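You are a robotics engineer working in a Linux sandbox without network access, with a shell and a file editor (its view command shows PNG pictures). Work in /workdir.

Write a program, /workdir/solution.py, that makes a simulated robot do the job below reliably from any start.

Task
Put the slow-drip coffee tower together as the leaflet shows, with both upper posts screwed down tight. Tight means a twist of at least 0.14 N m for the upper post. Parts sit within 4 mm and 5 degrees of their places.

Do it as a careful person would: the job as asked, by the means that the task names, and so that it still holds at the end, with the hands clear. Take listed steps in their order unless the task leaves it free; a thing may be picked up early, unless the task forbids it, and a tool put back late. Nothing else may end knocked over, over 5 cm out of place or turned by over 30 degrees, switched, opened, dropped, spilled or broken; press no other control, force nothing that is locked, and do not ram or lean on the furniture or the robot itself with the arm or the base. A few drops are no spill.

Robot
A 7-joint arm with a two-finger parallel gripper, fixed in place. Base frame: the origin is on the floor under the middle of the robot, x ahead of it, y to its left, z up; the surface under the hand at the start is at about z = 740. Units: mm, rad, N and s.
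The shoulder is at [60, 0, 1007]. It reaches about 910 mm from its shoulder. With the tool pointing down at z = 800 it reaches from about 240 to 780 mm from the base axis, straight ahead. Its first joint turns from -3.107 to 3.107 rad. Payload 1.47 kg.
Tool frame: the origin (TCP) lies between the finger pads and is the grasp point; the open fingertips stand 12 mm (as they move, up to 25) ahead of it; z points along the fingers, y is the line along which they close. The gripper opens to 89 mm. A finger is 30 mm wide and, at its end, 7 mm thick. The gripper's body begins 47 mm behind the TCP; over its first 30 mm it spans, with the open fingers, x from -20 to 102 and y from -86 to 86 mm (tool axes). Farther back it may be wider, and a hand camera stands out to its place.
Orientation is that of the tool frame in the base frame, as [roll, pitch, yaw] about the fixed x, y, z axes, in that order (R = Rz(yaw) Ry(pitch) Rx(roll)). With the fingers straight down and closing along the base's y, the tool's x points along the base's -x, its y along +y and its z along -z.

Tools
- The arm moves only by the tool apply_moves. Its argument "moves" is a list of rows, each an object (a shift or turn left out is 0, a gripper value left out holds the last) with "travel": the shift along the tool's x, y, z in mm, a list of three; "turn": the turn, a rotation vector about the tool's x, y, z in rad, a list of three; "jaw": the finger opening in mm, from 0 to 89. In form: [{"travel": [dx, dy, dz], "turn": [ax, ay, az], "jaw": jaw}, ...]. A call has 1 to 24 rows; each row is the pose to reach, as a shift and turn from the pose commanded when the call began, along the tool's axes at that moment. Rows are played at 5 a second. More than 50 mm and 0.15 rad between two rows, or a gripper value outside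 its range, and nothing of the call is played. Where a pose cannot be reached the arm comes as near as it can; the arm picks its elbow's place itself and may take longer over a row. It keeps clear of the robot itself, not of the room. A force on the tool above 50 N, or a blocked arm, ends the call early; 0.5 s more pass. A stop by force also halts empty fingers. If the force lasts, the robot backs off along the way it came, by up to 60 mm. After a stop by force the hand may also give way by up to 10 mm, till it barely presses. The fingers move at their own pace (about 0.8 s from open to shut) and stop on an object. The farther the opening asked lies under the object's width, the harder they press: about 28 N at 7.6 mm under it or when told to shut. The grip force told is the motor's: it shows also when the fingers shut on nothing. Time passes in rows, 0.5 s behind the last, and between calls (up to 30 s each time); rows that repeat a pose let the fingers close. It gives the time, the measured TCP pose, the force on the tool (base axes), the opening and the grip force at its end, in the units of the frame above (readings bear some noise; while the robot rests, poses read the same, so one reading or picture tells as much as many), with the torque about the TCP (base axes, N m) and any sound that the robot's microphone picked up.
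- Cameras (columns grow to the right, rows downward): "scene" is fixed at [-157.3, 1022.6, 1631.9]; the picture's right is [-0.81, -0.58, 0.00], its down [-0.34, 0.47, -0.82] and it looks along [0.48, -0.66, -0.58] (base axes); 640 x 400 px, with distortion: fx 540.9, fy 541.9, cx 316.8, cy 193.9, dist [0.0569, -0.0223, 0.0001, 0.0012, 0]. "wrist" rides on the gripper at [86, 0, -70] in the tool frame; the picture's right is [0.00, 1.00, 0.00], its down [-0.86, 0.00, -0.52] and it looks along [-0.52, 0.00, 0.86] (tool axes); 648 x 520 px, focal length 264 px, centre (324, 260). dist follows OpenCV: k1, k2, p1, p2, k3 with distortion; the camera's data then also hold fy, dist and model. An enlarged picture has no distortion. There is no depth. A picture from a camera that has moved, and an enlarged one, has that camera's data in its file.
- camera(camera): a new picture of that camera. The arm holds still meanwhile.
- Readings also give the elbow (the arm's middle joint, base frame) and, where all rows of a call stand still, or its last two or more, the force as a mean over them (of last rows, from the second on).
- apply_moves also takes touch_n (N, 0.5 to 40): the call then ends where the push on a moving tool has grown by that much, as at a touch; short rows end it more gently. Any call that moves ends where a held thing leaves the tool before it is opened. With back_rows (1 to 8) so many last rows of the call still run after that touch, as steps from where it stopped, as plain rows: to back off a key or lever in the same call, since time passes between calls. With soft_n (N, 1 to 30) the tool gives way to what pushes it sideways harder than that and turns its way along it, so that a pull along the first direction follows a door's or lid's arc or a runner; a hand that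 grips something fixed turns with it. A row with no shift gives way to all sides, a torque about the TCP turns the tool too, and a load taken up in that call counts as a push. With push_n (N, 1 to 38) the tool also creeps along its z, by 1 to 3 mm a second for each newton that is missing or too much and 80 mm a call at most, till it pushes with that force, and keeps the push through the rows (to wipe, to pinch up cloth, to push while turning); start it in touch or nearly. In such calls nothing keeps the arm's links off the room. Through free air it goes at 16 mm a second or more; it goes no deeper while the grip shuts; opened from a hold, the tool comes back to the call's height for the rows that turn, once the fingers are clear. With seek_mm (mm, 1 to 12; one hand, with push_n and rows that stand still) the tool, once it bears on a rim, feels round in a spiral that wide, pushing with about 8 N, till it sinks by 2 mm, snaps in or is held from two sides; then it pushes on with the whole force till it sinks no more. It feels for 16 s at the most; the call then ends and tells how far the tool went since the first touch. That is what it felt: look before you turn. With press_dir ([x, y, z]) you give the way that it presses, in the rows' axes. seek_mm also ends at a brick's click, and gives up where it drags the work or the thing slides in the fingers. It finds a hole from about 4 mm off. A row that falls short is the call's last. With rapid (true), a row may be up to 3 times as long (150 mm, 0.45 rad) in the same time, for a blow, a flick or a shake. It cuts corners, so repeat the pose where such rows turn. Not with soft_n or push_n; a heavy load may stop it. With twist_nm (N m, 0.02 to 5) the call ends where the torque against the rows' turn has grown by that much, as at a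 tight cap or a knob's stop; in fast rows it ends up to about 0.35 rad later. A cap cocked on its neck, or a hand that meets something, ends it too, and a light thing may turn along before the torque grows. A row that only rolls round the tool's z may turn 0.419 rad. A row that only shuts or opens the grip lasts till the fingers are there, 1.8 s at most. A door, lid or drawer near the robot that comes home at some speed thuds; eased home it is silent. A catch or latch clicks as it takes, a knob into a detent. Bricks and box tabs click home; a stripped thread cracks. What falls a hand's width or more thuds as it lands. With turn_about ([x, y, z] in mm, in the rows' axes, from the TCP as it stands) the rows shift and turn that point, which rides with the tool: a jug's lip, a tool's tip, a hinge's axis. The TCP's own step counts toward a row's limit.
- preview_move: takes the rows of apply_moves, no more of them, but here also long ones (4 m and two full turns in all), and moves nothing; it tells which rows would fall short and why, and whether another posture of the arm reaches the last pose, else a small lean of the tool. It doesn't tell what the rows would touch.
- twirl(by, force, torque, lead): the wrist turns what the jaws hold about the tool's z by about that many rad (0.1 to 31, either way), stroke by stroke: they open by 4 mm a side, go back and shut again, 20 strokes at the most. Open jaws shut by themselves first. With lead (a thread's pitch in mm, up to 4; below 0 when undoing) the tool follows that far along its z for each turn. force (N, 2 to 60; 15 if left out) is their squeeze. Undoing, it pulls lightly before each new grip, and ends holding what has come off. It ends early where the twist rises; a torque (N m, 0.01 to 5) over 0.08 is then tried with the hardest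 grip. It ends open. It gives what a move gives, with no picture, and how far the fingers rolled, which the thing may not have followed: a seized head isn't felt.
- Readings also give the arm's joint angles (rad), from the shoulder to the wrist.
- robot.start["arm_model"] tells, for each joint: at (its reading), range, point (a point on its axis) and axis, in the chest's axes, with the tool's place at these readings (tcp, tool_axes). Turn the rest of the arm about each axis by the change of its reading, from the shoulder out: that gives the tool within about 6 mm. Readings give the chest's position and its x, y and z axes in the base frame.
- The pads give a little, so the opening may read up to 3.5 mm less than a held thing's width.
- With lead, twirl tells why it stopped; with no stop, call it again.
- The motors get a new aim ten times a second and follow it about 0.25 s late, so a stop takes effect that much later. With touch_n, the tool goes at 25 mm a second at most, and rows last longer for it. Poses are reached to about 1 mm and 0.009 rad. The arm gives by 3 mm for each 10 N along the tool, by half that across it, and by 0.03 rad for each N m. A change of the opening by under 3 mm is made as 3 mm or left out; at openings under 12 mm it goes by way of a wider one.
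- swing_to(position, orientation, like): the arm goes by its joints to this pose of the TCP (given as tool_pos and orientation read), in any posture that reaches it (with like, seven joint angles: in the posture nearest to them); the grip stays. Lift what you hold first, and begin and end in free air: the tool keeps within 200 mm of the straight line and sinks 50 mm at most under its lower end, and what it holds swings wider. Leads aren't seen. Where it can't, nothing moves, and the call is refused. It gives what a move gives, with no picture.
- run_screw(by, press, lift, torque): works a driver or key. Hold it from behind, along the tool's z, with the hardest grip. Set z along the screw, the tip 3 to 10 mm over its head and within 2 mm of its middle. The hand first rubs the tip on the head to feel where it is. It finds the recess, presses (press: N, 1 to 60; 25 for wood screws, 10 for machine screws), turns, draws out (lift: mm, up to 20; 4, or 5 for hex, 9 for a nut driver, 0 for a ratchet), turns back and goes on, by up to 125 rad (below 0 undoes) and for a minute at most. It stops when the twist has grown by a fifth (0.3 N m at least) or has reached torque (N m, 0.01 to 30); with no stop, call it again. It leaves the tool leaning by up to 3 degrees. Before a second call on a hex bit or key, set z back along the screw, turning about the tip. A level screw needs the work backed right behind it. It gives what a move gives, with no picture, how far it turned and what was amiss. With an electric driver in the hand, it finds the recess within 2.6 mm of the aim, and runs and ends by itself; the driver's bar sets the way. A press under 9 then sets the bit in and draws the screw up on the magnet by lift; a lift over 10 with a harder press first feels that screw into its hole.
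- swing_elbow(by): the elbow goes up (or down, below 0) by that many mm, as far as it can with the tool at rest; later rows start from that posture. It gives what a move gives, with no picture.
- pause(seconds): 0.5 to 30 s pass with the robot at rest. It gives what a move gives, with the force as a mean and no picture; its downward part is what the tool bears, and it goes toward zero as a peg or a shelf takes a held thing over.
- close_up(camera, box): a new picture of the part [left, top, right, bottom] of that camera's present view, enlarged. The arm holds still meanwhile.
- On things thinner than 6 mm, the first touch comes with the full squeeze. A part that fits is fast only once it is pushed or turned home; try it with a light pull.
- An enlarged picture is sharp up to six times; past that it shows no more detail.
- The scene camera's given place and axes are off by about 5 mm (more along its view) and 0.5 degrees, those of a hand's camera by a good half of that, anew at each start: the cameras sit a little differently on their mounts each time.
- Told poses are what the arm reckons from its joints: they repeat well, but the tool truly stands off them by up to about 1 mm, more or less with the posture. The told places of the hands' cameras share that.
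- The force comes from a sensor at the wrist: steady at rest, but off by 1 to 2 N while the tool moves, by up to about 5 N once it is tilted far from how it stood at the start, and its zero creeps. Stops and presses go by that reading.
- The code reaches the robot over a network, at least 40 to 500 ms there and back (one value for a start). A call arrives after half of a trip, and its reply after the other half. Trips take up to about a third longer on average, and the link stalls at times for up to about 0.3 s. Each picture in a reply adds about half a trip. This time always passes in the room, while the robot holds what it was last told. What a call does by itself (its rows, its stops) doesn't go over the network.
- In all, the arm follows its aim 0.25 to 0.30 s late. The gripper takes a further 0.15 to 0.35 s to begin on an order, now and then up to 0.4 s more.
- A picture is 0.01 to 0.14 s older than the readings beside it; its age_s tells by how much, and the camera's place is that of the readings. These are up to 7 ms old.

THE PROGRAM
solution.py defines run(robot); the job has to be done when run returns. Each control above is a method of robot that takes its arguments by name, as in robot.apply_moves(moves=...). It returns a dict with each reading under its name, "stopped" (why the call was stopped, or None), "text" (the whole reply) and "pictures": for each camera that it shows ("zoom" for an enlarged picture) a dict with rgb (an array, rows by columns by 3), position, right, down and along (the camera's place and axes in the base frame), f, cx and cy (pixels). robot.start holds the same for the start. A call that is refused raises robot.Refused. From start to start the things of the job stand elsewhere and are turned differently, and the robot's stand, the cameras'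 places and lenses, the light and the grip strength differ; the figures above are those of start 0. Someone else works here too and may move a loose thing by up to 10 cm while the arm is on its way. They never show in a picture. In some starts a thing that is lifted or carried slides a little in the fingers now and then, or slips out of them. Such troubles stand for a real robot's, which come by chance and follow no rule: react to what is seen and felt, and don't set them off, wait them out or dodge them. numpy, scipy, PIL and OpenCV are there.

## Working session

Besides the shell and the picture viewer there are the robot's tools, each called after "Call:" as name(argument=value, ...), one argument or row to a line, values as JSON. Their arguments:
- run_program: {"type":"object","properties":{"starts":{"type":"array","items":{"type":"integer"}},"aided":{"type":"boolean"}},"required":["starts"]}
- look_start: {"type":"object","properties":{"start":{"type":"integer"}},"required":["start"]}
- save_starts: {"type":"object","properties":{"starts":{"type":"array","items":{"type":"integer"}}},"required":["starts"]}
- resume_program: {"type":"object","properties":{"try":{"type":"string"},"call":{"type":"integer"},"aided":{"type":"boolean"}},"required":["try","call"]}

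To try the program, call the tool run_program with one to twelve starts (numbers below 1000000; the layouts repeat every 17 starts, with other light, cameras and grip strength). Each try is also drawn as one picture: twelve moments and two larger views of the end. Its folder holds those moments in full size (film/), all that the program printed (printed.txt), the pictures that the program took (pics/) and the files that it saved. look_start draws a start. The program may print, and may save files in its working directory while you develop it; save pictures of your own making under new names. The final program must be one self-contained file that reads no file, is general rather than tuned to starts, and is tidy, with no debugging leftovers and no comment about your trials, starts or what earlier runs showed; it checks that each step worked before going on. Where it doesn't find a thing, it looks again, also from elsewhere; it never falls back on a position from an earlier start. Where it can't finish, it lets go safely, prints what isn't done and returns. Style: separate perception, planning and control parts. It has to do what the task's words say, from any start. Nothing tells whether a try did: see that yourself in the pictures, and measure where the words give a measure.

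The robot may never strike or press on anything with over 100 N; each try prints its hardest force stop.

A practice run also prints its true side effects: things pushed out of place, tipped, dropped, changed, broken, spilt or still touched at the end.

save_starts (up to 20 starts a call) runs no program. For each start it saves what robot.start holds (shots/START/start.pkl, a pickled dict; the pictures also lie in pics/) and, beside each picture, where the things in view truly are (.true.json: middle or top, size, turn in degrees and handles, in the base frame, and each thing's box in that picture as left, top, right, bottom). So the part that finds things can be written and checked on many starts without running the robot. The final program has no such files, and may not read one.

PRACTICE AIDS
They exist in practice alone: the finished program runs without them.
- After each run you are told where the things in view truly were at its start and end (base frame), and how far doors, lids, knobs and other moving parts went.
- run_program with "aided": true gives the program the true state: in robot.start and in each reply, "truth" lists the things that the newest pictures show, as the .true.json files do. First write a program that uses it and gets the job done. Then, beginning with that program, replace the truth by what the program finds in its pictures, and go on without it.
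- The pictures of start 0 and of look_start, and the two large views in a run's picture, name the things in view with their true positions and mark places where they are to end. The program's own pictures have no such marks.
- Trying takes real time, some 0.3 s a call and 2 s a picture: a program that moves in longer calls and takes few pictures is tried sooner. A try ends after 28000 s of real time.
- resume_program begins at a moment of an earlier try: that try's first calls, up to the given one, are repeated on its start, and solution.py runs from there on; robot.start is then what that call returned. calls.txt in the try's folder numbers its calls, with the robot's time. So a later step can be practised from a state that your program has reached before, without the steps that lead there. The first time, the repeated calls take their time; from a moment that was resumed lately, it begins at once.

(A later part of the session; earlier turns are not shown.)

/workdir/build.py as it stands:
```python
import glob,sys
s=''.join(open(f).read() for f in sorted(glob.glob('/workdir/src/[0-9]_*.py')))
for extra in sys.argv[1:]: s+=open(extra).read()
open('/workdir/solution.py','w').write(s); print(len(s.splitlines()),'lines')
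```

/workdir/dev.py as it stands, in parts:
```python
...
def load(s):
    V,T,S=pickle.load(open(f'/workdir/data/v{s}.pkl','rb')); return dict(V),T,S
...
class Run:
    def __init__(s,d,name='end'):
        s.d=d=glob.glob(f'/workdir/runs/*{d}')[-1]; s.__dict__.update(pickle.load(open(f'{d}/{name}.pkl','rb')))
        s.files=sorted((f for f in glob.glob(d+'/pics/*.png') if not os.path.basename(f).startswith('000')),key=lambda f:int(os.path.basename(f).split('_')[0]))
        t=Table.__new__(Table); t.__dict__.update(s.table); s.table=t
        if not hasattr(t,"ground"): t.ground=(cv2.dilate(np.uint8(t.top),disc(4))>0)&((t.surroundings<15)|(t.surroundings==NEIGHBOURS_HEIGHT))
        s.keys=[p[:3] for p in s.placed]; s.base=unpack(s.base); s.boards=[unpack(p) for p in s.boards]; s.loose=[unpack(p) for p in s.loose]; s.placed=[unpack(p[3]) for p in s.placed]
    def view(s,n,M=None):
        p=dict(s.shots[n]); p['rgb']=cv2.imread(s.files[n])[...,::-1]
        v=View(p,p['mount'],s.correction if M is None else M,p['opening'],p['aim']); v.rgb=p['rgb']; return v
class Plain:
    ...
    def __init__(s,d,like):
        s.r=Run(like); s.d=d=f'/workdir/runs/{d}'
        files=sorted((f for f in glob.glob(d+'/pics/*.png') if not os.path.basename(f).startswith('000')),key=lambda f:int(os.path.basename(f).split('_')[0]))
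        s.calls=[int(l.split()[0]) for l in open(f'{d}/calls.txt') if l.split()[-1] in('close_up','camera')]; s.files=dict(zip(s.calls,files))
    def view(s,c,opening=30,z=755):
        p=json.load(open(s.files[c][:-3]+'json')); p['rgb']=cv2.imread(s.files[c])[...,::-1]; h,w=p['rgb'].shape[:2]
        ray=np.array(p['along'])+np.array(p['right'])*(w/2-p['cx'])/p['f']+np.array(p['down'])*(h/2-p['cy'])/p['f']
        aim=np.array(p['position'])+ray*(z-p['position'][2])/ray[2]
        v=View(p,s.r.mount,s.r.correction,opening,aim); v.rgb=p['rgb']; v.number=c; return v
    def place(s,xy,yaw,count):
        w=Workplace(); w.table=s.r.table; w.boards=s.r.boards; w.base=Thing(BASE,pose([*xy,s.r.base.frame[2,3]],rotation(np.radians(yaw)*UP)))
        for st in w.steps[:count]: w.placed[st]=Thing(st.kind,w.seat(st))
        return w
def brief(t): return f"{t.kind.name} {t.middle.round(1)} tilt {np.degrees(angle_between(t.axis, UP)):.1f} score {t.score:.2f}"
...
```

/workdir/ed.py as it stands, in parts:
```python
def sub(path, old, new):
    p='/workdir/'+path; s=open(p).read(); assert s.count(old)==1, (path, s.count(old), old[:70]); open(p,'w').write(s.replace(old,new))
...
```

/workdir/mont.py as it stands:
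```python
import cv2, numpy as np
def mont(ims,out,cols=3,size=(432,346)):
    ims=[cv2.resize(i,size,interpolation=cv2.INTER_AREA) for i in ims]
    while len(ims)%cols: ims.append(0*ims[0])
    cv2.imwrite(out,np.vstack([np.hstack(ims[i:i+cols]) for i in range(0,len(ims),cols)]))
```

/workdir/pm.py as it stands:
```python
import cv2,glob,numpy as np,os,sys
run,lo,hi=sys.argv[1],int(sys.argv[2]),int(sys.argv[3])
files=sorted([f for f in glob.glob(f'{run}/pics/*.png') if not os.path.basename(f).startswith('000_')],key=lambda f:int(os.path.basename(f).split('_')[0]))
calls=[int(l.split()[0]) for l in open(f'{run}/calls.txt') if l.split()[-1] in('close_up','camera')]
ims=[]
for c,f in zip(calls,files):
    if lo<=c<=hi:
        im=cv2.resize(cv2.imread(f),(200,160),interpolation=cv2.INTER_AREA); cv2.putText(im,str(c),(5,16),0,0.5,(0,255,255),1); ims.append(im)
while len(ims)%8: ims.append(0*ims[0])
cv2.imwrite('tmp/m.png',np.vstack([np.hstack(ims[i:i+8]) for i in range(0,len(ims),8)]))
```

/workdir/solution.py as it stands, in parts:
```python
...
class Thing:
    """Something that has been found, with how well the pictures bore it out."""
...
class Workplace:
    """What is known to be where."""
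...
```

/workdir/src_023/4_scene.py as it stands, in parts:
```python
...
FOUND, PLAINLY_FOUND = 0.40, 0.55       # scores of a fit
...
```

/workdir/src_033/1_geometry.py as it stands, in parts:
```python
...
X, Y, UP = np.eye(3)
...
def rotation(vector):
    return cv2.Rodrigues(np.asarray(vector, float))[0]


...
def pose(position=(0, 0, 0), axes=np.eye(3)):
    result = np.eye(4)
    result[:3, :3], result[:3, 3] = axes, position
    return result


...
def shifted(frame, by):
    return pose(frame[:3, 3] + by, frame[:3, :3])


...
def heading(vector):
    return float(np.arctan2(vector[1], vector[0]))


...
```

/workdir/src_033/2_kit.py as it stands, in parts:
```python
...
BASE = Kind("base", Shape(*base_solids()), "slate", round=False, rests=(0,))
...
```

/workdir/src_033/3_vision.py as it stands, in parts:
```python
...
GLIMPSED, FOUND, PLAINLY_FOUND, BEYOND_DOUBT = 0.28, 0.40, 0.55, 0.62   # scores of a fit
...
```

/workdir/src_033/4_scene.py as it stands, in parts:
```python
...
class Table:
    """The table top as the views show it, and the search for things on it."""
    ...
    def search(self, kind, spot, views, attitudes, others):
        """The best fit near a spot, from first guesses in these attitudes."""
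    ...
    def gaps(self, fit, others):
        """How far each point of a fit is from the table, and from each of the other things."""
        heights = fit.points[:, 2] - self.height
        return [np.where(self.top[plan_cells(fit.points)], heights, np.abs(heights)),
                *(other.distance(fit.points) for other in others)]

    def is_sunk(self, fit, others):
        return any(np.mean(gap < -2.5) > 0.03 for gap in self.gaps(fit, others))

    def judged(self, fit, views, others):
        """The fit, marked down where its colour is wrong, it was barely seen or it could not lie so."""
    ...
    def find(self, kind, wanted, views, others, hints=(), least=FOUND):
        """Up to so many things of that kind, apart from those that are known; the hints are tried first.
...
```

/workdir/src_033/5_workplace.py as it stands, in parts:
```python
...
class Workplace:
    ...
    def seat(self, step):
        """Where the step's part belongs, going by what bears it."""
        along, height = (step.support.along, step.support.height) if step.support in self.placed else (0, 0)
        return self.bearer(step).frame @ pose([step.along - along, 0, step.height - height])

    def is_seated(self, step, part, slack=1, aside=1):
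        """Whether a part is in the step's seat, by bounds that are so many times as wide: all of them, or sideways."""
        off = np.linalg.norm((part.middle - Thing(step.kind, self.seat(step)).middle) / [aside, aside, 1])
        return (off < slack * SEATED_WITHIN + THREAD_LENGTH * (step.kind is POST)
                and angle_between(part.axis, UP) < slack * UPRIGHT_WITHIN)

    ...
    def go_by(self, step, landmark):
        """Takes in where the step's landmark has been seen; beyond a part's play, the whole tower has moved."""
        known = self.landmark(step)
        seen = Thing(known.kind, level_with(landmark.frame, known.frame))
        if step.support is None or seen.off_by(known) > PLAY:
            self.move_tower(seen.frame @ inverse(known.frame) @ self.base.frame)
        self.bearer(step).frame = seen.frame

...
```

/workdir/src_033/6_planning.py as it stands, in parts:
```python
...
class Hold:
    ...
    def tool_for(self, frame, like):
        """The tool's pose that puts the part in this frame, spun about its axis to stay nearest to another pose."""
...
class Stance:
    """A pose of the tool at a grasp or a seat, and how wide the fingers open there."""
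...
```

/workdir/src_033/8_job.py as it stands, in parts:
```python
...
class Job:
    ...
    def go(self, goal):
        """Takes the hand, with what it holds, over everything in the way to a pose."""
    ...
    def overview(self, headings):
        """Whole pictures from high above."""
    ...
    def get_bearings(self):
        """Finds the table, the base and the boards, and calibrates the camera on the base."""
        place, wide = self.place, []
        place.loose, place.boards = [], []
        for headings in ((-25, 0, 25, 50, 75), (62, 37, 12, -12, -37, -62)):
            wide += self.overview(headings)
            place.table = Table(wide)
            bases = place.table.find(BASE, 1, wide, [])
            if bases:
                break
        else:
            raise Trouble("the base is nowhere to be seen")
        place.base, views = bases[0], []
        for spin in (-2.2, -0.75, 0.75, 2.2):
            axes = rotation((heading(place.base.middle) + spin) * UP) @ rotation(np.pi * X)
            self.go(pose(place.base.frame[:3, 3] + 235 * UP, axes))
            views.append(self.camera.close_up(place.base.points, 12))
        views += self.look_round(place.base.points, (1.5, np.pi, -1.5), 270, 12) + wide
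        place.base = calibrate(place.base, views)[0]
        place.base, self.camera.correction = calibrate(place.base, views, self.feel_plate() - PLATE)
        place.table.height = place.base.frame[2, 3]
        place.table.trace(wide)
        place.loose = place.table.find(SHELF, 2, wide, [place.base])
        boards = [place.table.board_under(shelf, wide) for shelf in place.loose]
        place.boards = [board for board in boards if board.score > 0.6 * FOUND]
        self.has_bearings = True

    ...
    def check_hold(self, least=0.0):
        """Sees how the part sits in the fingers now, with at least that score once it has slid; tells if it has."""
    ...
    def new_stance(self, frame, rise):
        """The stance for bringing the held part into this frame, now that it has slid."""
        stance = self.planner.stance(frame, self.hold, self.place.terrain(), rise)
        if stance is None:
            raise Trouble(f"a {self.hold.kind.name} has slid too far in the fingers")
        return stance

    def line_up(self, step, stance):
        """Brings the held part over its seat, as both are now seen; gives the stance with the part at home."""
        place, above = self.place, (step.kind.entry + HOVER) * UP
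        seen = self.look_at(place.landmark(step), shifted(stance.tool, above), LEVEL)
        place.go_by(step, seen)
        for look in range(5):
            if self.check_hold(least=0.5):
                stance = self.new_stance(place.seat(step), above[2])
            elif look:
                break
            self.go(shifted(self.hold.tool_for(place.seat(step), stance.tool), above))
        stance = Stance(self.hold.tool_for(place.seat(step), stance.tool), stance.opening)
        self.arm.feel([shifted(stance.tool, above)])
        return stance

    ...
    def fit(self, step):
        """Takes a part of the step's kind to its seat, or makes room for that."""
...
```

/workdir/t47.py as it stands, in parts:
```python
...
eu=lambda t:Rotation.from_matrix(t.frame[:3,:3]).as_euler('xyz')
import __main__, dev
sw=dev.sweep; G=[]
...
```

```bash
cd /workdir && export PYTHONPATH=.:$PYTHONPATH; cat > tmp/t.py <<'E'
from dev import *
import re, collections
S=collections.defaultdict(list)
num=lambda s:np.array([float(x) for x in s.split()])
for d in sorted(glob.glob('runs/030_*')+glob.glob('runs/029_*')+glob.glob('runs/026_*')):
    if not os.path.exists(d+'/end.pkl'): continue
    b=pickle.load(open(d+'/end.pkl','rb'))['base'][2]; R=rotation(heading(b[:3,3]-[60,0,0])*UP); lo=se=None
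    for l in open(d+'/log.txt'):
        if m:=re.search(r'lower from \[(.*?)\] to \[(.*?)\]',l): lo=(num(m[1])@R,num(m[2])@R)
        if m:=re.search(r'seated True d \[(.*?)\]',l): se=num(m[1])@R
        if (m:=re.search(r'STEP (\w+)',l)) and lo and se is not None: S[m[1]].append(np.r_[lo[0][:2],lo[1][:2],se[:2]]); lo=se=None
for k,v in S.items(): v=np.array(v); print(f'{k:9s}',len(v),v.mean(0),v.std(0))
E
python3 tmp/t.py; python3 pm.py runs/033_start287 2 22
```

```text
server    26 [ 0.12  0.06  0.54 -0.04  0.5  -0.24] [0.26 0.3  0.42 0.31 0.42 0.4 ]
funnel    46 [ 0.03  0.02  0.63 -0.    0.31 -0.07] [0.34 0.3  0.31 0.28 0.55 0.32]
shelf     49 [ 0.08 -0.04  0.69 -0.01  0.29 -0.08] [0.32 0.34 0.31 0.25 0.5  0.28]
post      49 [ 0.05 -0.06 -0.03  0.01 -1.5   0.1 ] [0.34 0.3  0.45 0.26 1.61 0.4 ]
cylinder  49 [ 0.1  -0.02 -0.06 -0.04 -0.75 -0.1 ] [0.29 0.31 0.33 0.25 1.68 0.55]
spreader  50 [ 0.06 -0.05  0.36  0.01  0.44 -0.04] [0.34 0.27 0.37 0.23 0.32 0.34]
valve     43 [ 0.07  0.06  0.3  -0.    0.31 -0.1 ] [0.26 0.32 0.33 0.2  0.48 0.32]
finial    43 [-0.01  0.08  0.13 -0.01  0.17 -0.1 ] [0.3  0.31 0.31 0.31 0.44 0.39]
globe     39 [ 0.04 -0.02  0.3  -0.04  0.11 -0.07] [0.4  0.35 0.34 0.2  0.39 0.28]
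lid       38 [ 0.06  0.04  0.37 -0.01 -0.04  0.05] [0.33 0.36 0.29 0.28 0.45 0.37]
```

View /workdir/tmp/m.png

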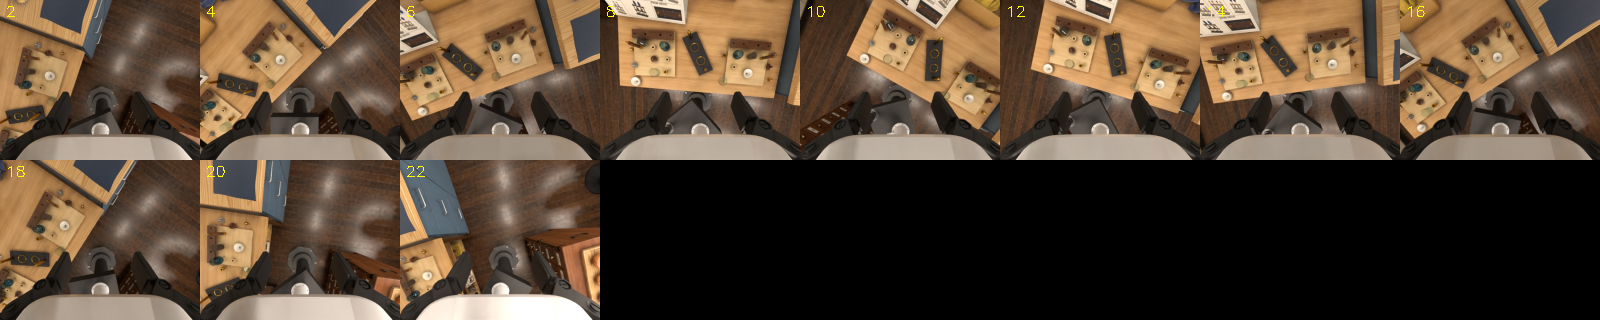

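```bash
cd /workdir && export PYTHONPATH=.:$PYTHONPATH; sed -n 168,298p src/4_scene.py; cat > tmp/t.py <<'E'
from dev import *
from multiprocessing import Pool
class C0(Clean):
    def __init__(s,d):
        s.d=d=f'/workdir/runs/{d}'
        files=sorted((f for f in glob.glob(d+'/pics/*.png') if not os.path.basename(f).startswith('000')),key=lambda f:int(os.path.basename(f).split('_')[0]))
        s.calls=[int(l.split()[0]) for l in open(f'{d}/calls.txt') if l.split()[-1] in('close_up','camera')]; s.files=dict(zip(s.calls,files)); s.correction=np.eye(4)
def work(d):
    r=C0(d); wide=[r.view(c,88.7) for c in r.calls[:5]]; T=Table(wide); b=T.find(BASE,2,wide,[],least=0.1)
    return d[-3:]+' '+'/'.join(f'{x.score:.2f}' for x in b)+(f' {brief(b[0])} {np.degrees(heading(b[0].frame[:3,0])):.0f}' if b[0].score<0.5 else '')
if __name__=='__main__':
    cv2.setNumThreads(1)
    ds=[os.path.basename(d) for d in sorted(glob.glob('runs/03[123]_*'))]
    with Pool(2) as p: print('; '.join(p.map(work,ds,1)))
E
cp tmp/t.py tmp/base0.py; time python3 tmp/t.py
```

```text
        tones = np.vstack([view.tones[view.cells(view.project(ahead[view.shows(ahead)]))] for view in views])
        self.tone = np.median(tones[tones[:, 0] > np.percentile(tones[:, 0], 90) - 0.4], 0)
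        self.trace(views)

    def plan_of(self, colour, views, height=0.0, area=None, others=()):
        """The colour's share in each cell of the floor plan at that height, and how many views show the cell."""
        area = np.ones(FLOOR_PLAN.shape[:2], bool) if area is None else area
        points = FLOOR_PLAN[area] + (self.height + height) * UP
        share, count = np.zeros((2, *area.shape), np.float32)
        for view in views:
            tint, shown = view.tint(colour, self.tone).copy(), view.shows(points)
            for other in others:
                for piece in other.pieces:
                    view.paint_out(tint, piece)
            share[area] += tint[view.cells(view.project(points))] * shown
            count[area] += shown
        return share / np.maximum(count, 1), count

    def trace(self, views):
        """Outlines the table top, and the leaflet that stands at its back."""
        wood = cv2.morphologyEx(np.uint8(self.plan_of("wood", views)[0] > 0.7), cv2.MORPH_OPEN, disc(2))
        outline = max(cv2.findContours(wood, cv2.RETR_EXTERNAL, cv2.CHAIN_APPROX_SIMPLE)[0], key=cv2.contourArea)
        hull = cv2.approxPolyDP(cv2.convexHull(outline), 1.0, True)
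        self.top = cv2.fillConvexPoly(np.zeros_like(wood), hull, 1) > 0
        corners = FLOOR_PLAN[hull[:, 0, 1], hull[:, 0, 0]]
        sides = np.roll(corners, -1, 0) - corners
        front = np.argmax(np.linalg.norm(sides, axis=1) / np.linalg.norm(corners + sides / 2, axis=1))
        self.back = unit(np.cross(sides[front], UP))
        self.back *= np.sign(self.back @ corners[front])
        robot = np.int32([[np.argmin(np.abs(FLOOR_PLAN[0, :, 1])) + k, 0] for k in (-60, 60)])[:, None]
        free = cv2.fillConvexPoly(np.zeros_like(wood), cv2.convexHull(np.vstack([hull, robot])), 1)
        self.surroundings = NEIGHBOURS_HEIGHT * (1.0 - cv2.dilate(free, disc(2)))
        self.ground = cv2.dilate(np.uint8(self.top), disc(4)) > 0    # where something may have come to lie
        paper = cv2.morphologyEx(np.uint8(self.plan_of("steel", views)[0] > 0.5), cv2.MORPH_CLOSE, disc(2))
        depth, side = FLOOR_PLAN @ self.back, FLOOR_PLAN @ np.cross(UP, self.back)
        for blob in cv2.findContours(paper, cv2.RETR_EXTERNAL, cv2.CHAIN_APPROX_NONE)[0]:
            cells = blob[:, 0, 1], blob[:, 0, 0]
            if np.ptp(side[cells]) > 100 and depth[cells].min() > corners[front] @ self.back + 250:
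                ramp = np.clip(LEAFLET_SLOPE * (depth - depth[cells].min() + 6), 0, LEAFLET_HEIGHT)
                ramp *= (side > side[cells].min() - 15) & (side < side[cells].max() + 15)
                self.surroundings = np.maximum(self.surroundings, ramp)
                self.ground &= ramp < 15

    @cached_property
    def margins(self):
        """How far each cell of the floor plan is inside the table's edge."""
        return PLAN_CELL * cv2.distanceTransform(np.uint8(self.top), cv2.DIST_L2, 3)

    def yield_to(self, part):
        """Moves the surroundings back a little if a part has been seen to lie within them."""
        cells = plan_cells(part.middle + 0.7 * (part.points - part.middle))
        for _ in range(3):
            if (self.surroundings[cells] == NEIGHBOURS_HEIGHT).any():
                self.surroundings = cv2.erode(self.surroundings, disc(1))

    def zones(self):
        """Circles, as (middle, radius), that together cover the table as far as the arm reaches."""
        cells = FLOOR_PLAN[self.top & self.ground & (np.linalg.norm(FLOOR_PLAN, axis=2) < 880)]
        strips = np.array_split(cells[np.argsort(cells @ np.cross(UP, self.back))], 4)
        halves = [half for strip in strips for half in np.array_split(strip[np.argsort(strip @ self.back)], 2)]
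        return [(half.mean(0), 200) for half in halves]

    def outline_seeds(self, kind, views, others):
        """Spots where the outline of an upright thing of that kind meets edges, each with its votes."""
        shifts, fits = lattice(*2 * [spread(-5 * PLAN_CELL, 5 * PLAN_CELL, 2.5)], (0, BOARD_TOP / 2, BOARD_TOP)), []
        for spot in FLOOR_PLAN[::10, ::10][self.ground[::10, ::10]]:
            guess = Thing(kind, pose(spot + self.height * UP))
            fits.append(sweep(guess, nearest_views(views, guess), shifts))
        return [(fit.middle * [1, 1, 0], fit.score) for fit in fits
                if fit.score > 0.1 and all(other.distance(fit.middle) > 15 for other in others)]

    def colour_seeds(self, kind, views, others):
        """Spots in the colour of that kind of thing, each with its votes; strips along the border don't count."""
        size = min(kind.shape.radius, 28 if kind.round else np.inf) / PLAN_CELL
        area, votes = self.ground, np.zeros(self.top.shape, np.float32)
        for height in {kind.shape.middle[2] * kind.round + 5, 15}:
            share, seen = self.plan_of(kind.colour, views, height, area, others)
            share = cv2.morphologyEx(np.where(area, share ** 2, 1), cv2.MORPH_TOPHAT, disc(20))
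            votes = np.maximum(votes, cv2.GaussianBlur(share * np.minimum(seen / 2, 1), (0, 0), 0.45 * size))
        peaks = (votes == cv2.dilate(votes, disc(0.6 * size))) & (votes > 0.02)
        return list(zip(FLOOR_PLAN[peaks], votes[peaks]))

    def seeds(self, kind, count, views, others):
        """The likeliest spots for that kind of thing: so many by its colour and, for glass, as many by its outline."""
        others, seeds = foreground(others, kind), []
        for seeder in [self.outline_seeds] * (kind.colour == "glass") + [self.colour_seeds]:
            enough = len(seeds) + count
            for spot, votes in sorted(seeder(kind, views, others), key=lambda seed: -seed[1]):
                if len(seeds) < enough and all(np.linalg.norm(spot - known) > 10 for known, _ in seeds):
                    seeds.append((spot, votes))
        return seeds

    def propped(self, kind, spot, views, others):
        """The middle of the long body of that kind's colour round a spot, and the attitudes that lie along it."""
        spot = spot * [1, 1, 0]
        area, body = self.top & (np.linalg.norm(FLOOR_PLAN - spot, axis=2) < 200), [spot + [X, -X]]
        for height in range(4, 220, 9):
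            share, seen = self.plan_of(kind.colour, views, height, area, foreground(others, kind))
            body.append(FLOOR_PLAN[share * np.minimum(seen / 3, 1) > 0.7] + height * UP)
        along, middle = cv2.fitLine(np.float32(np.vstack(body)), cv2.DIST_WELSCH, 30, 0.1, 0.01).reshape(2, 3)
        return middle * [1, 1, 0], rolled_about(along)

    def search(self, kind, spot, views, attitudes, others):
        """The best fit near a spot, from first guesses in these attitudes."""
        sunk = 0 if self.top[plan_cells(spot)] else 10    # into the gap beside the table
        floor = spot[2] - 4 if spot[2] > self.height + 25 else self.height - sunk
        spot, span = np.r_[spot[:2], floor + 20], 8 + 0.22 * kind.shape.radius
        others = [other for other in others if other.looms_over(spot, 150)]
        views = sorted(views, key=lambda view: np.linalg.norm(view.aim - spot) - 1e4 * view.shows(spot[None])[0])[:4]
        step = max(2.5, 1.8 / np.mean([view.scale for view in views]), span / 12)
        tints, guesses = [view.tint(kind.colour, self.tone) for view in views], []
        for axes in attitudes:
            rests = kind.rests if axes[2, 2] > 0.999 else (0, 3.5, 7, 10, 14, 18)
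            guess = Thing(kind, pose(axes=axes))
            guess.frame = shifted(guess.frame, [*(spot - guess.middle)[:2], floor - guess.points[:, 2].min()])
            shifts = lattice(spread(-span, span, step), spread(-span, span, step), rests)
            guesses.append(sweep(guess, views, shifts, others if len(attitudes) == 1 else (), tints))
        guesses = ranked(guesses)[:4 if kind.round else 20]
        fits = [refine(guess, views, FREE if kind.grips else STANDING, others, (1.5 * step, step, 1.5, 1))
                for guess in guesses if guess is guesses[0] or guess.score > 0.78 * guesses[0].score]
        fits = [self.settled(lengthwise(fit, views, others), views, others) for fit in ranked(fits)[:4]]
        return best_of([self.judged(fit, views, others) for fit in fits])

    def settled(self, fit, views, others):
        """The fit, or the thing upright on what is under it where the pictures bear that out about as well."""
        options = [fit]
        for rest in fit.kind.rests:
            if fit.axis[2] > 0.97 and abs(fit.frame[2, 3] - self.height - rest) < 5:
                options.append(refine(stood_up(fit, self.height + rest), views, RESTING, others, (2, 1)))
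                options[-1].score += 0.04
        return best_of(options)
260 0.69/0.13; 261 0.70/0.10; 262 0.73/0.13; 263 0.52/0.12; 264 0.63/0.24; 265 0.54/0.29; 266 0.71/0.11; 267 0.76/0.23; 268 0.48/0.12 base [380.9 469.2 793.3] tilt 0.0 score 0.48 139; 269 0.67/0.23; 270 0.64/0.28; 271 0.65; 272 0.71/0.12; 273 0.76/0.16; 274 0.75/0.11; 275 0.65; 276 0.72/0.13; 277 0.67/0.13; 278 0.64/0.12; 279 0.62/0.13; 280 0.57/0.19; 281 0.61/0.21; 282 0.50/0.23 base [453.8 419.1 793.3] tilt 0.0 score 0.50 49; 283 0.71/0.19; 284 0.72/0.17; 285 0.62/0.13; 286 0.69/0.12; 287 0.39/0.19 base [397.9 424.4 785.8] tilt 0.0 score 0.39 74; 288 0.67; 289 0.41/0.11 base [524.6  76.7 786.8] tilt 0.0 score 0.41 28; 290 0.67/0.14; 291 0.60/0.13; 292 0.68/0.12; 293 0.63/0.14; 294 0.70/0.15; 295 0.73/0.27
real	3m27.565s
user	6m41.404s
sys	0m1.216s
```

```bash
cd /workdir && export PYTHONPATH=.:$PYTHONPATH; cat > tmp/e.py <<'E'
from ed import *
sub('src/4_scene.py','''    def is_sunk(self, fit, others):
        return any(np.mean(gap < -2.5) > 0.03 for gap in self.gaps(fit, others))
''','''    def is_sunk(self, fit, others):
        """Whether a fit reaches into something else; not so the base, from which the table's height is taken."""
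        return fit.kind is not BASE and any(np.mean(gap < -2.5) > 0.03 for gap in self.gaps(fit, others))
''')
sub('src/8_job.py','''        for headings in ((-25, 0, 25, 50, 75), (62, 37, 12, -12, -37, -62)):
            wide += self.overview(headings)
            place.table = Table(wide)
            bases = place.table.find(BASE, 1, wide, [])
''','''        for headings, least in (((-25, 0, 25, 50, 75), FOUND), ((62, 37, 12, -12, -37, -62), GLIMPSED)):
            wide += self.overview(headings)
            place.table = Table(wide)
            bases = place.table.find(BASE, 1, wide, [], least=least)
''')
sub('src/5_workplace.py','''    def is_seated(self, step, part, slack=1, aside=1):
''','''    def target(self, step):
        """The seat, up to half a millimetre nearer its place over the base, so that the parts' play doesn't add up."""
        off = (self.base.frame @ pose(step.along * X) - self.seat(step))[:3, 3] * [1, 1, 0]
        return shifted(self.seat(step), 0.5 * off / max(1.0, np.linalg.norm(off)))

    def is_seated(self, step, part, slack=1, aside=1):
''')
sub('src/8_job.py','''        place.go_by(step, seen)
        for look in range(5):
            if self.check_hold(least=0.5):
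                stance = self.new_stance(place.seat(step), above[2])
            elif look:
                break
            self.go(shifted(self.hold.tool_for(place.seat(step), stance.tool), above))
        stance = Stance(self.hold.tool_for(place.seat(step), stance.tool), stance.opening)
''','''        place.go_by(step, seen)
        target = place.target(step)
        for look in range(5):
            if self.check_hold(least=0.5):
                stance = self.new_stance(target, above[2])
            elif look:
                break
            self.go(shifted(self.hold.tool_for(target, stance.tool), above))
        stance = Stance(self.hold.tool_for(target, stance.tool), stance.opening)
''')
E
python3 tmp/e.py; time python3 tmp/base0.py
python3 - <<'E'
import cv2,glob,numpy as np
im=cv2.imread('runs/033_start294/film.png'); print(im.shape)
E
```

```text
260 0.69/0.20; 261 0.70/0.16; 262 0.73/0.15; 263 0.52/0.19; 264 0.73/0.24; 265 0.62/0.29; 266 0.71/0.16; 267 0.76/0.23; 268 0.48/0.18 base [380.9 469.2 793.3] tilt 0.0 score 0.48 139; 269 0.67/0.23; 270 0.64/0.28; 271 0.65/0.15; 272 0.71/0.18; 273 0.76/0.24; 274 0.75/0.16; 275 0.65/0.15; 276 0.72/0.20; 277 0.67/0.19; 278 0.65/0.18; 279 0.62/0.21; 280 0.57/0.19; 281 0.61/0.21; 282 0.50/0.23 base [453.8 419.1 793.3] tilt 0.0 score 0.50 49; 283 0.71/0.19; 284 0.72/0.17; 285 0.62/0.19; 286 0.69/0.19; 287 0.60/0.19; 288 0.67; 289 0.63/0.17; 290 0.67/0.22; 291 0.60/0.19; 292 0.68/0.18; 293 0.63/0.21; 294 0.70/0.23; 295 0.73/0.27
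(1000, 1280, 3)
real	3m24.686s
user	6m37.723s
sys	0m1.081s
```

```bash
cd /workdir && export PYTHONPATH=.:$PYTHONPATH; cat > tmp/ends.py <<'E'
import cv2,glob,os,sys,numpy as np
ims=[]
for d in sorted(glob.glob(f'runs/{sys.argv[1]}_*')):
    fs=sorted(glob.glob(d+'/pics/*.png'),key=lambda f:int(os.path.basename(f).split('_')[0]))
    im=cv2.imread(fs[-3]); im=cv2.resize(im,(400,330),interpolation=cv2.INTER_AREA); cv2.putText(im,d[-3:],(4,18),0,0.6,(0,255,255),2); ims.append(im)
ims+=[ims[0]*0]*(-len(ims)%4)
cv2.imwrite('tmp/m.png',np.vstack([np.hstack(ims[i:i+4]) for i in range(0,len(ims),4)]))
E
python3 tmp/ends.py 033
```

```text
(no output)
```

View /workdir/tmp/m.png

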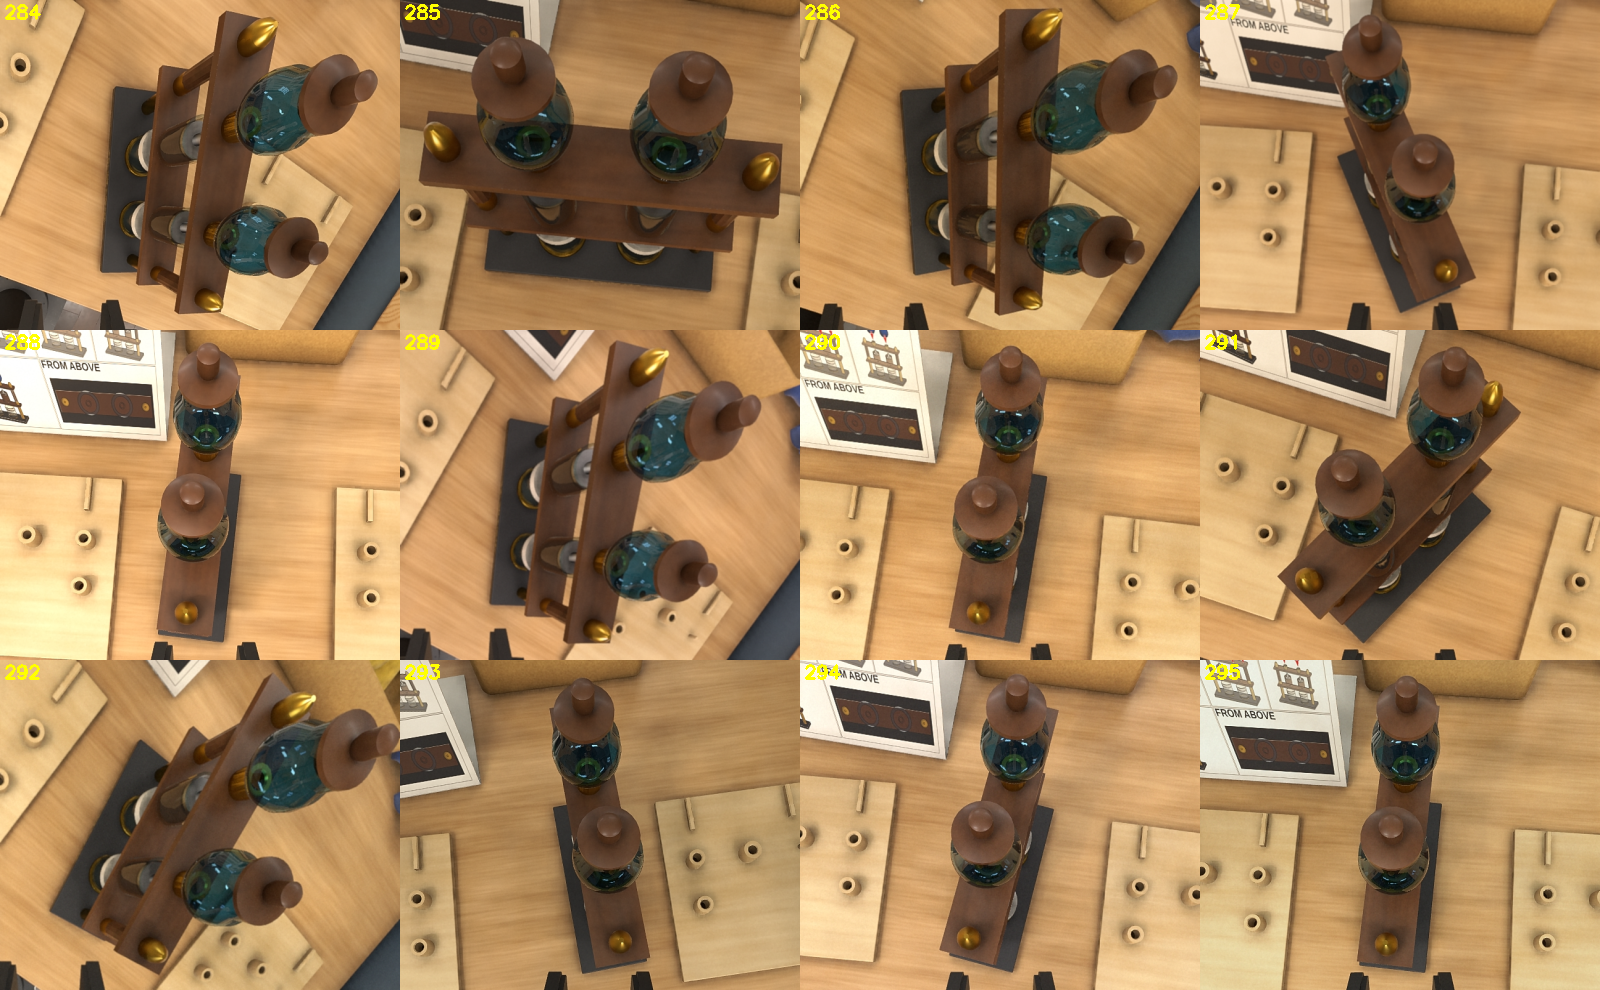

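```bash
cd /workdir && python3 build.py && awk 'length>120' solution.py; python3 -c "
import solution as s, numpy as np
w=s.Workplace(); w.base=s.Thing(s.BASE,s.pose([500,0,740],s.rotation(0.5*s.UP))); st=w.steps
w.placed[st[0]]=s.Thing(st[0].kind,s.shifted(w.seat(st[0]),np.array([2,0,0.])))
print((w.target(st[2])-w.seat(st[2]))[:3,3],(w.target(st[1])-w.seat(st[1]))[:3,3])"; cp solution.py solution_034.py; rm -rf src_034; cp -r src src_034
```

```text
2417 lines
[-0.5  0.   0. ] [0. 0. 0.]
```

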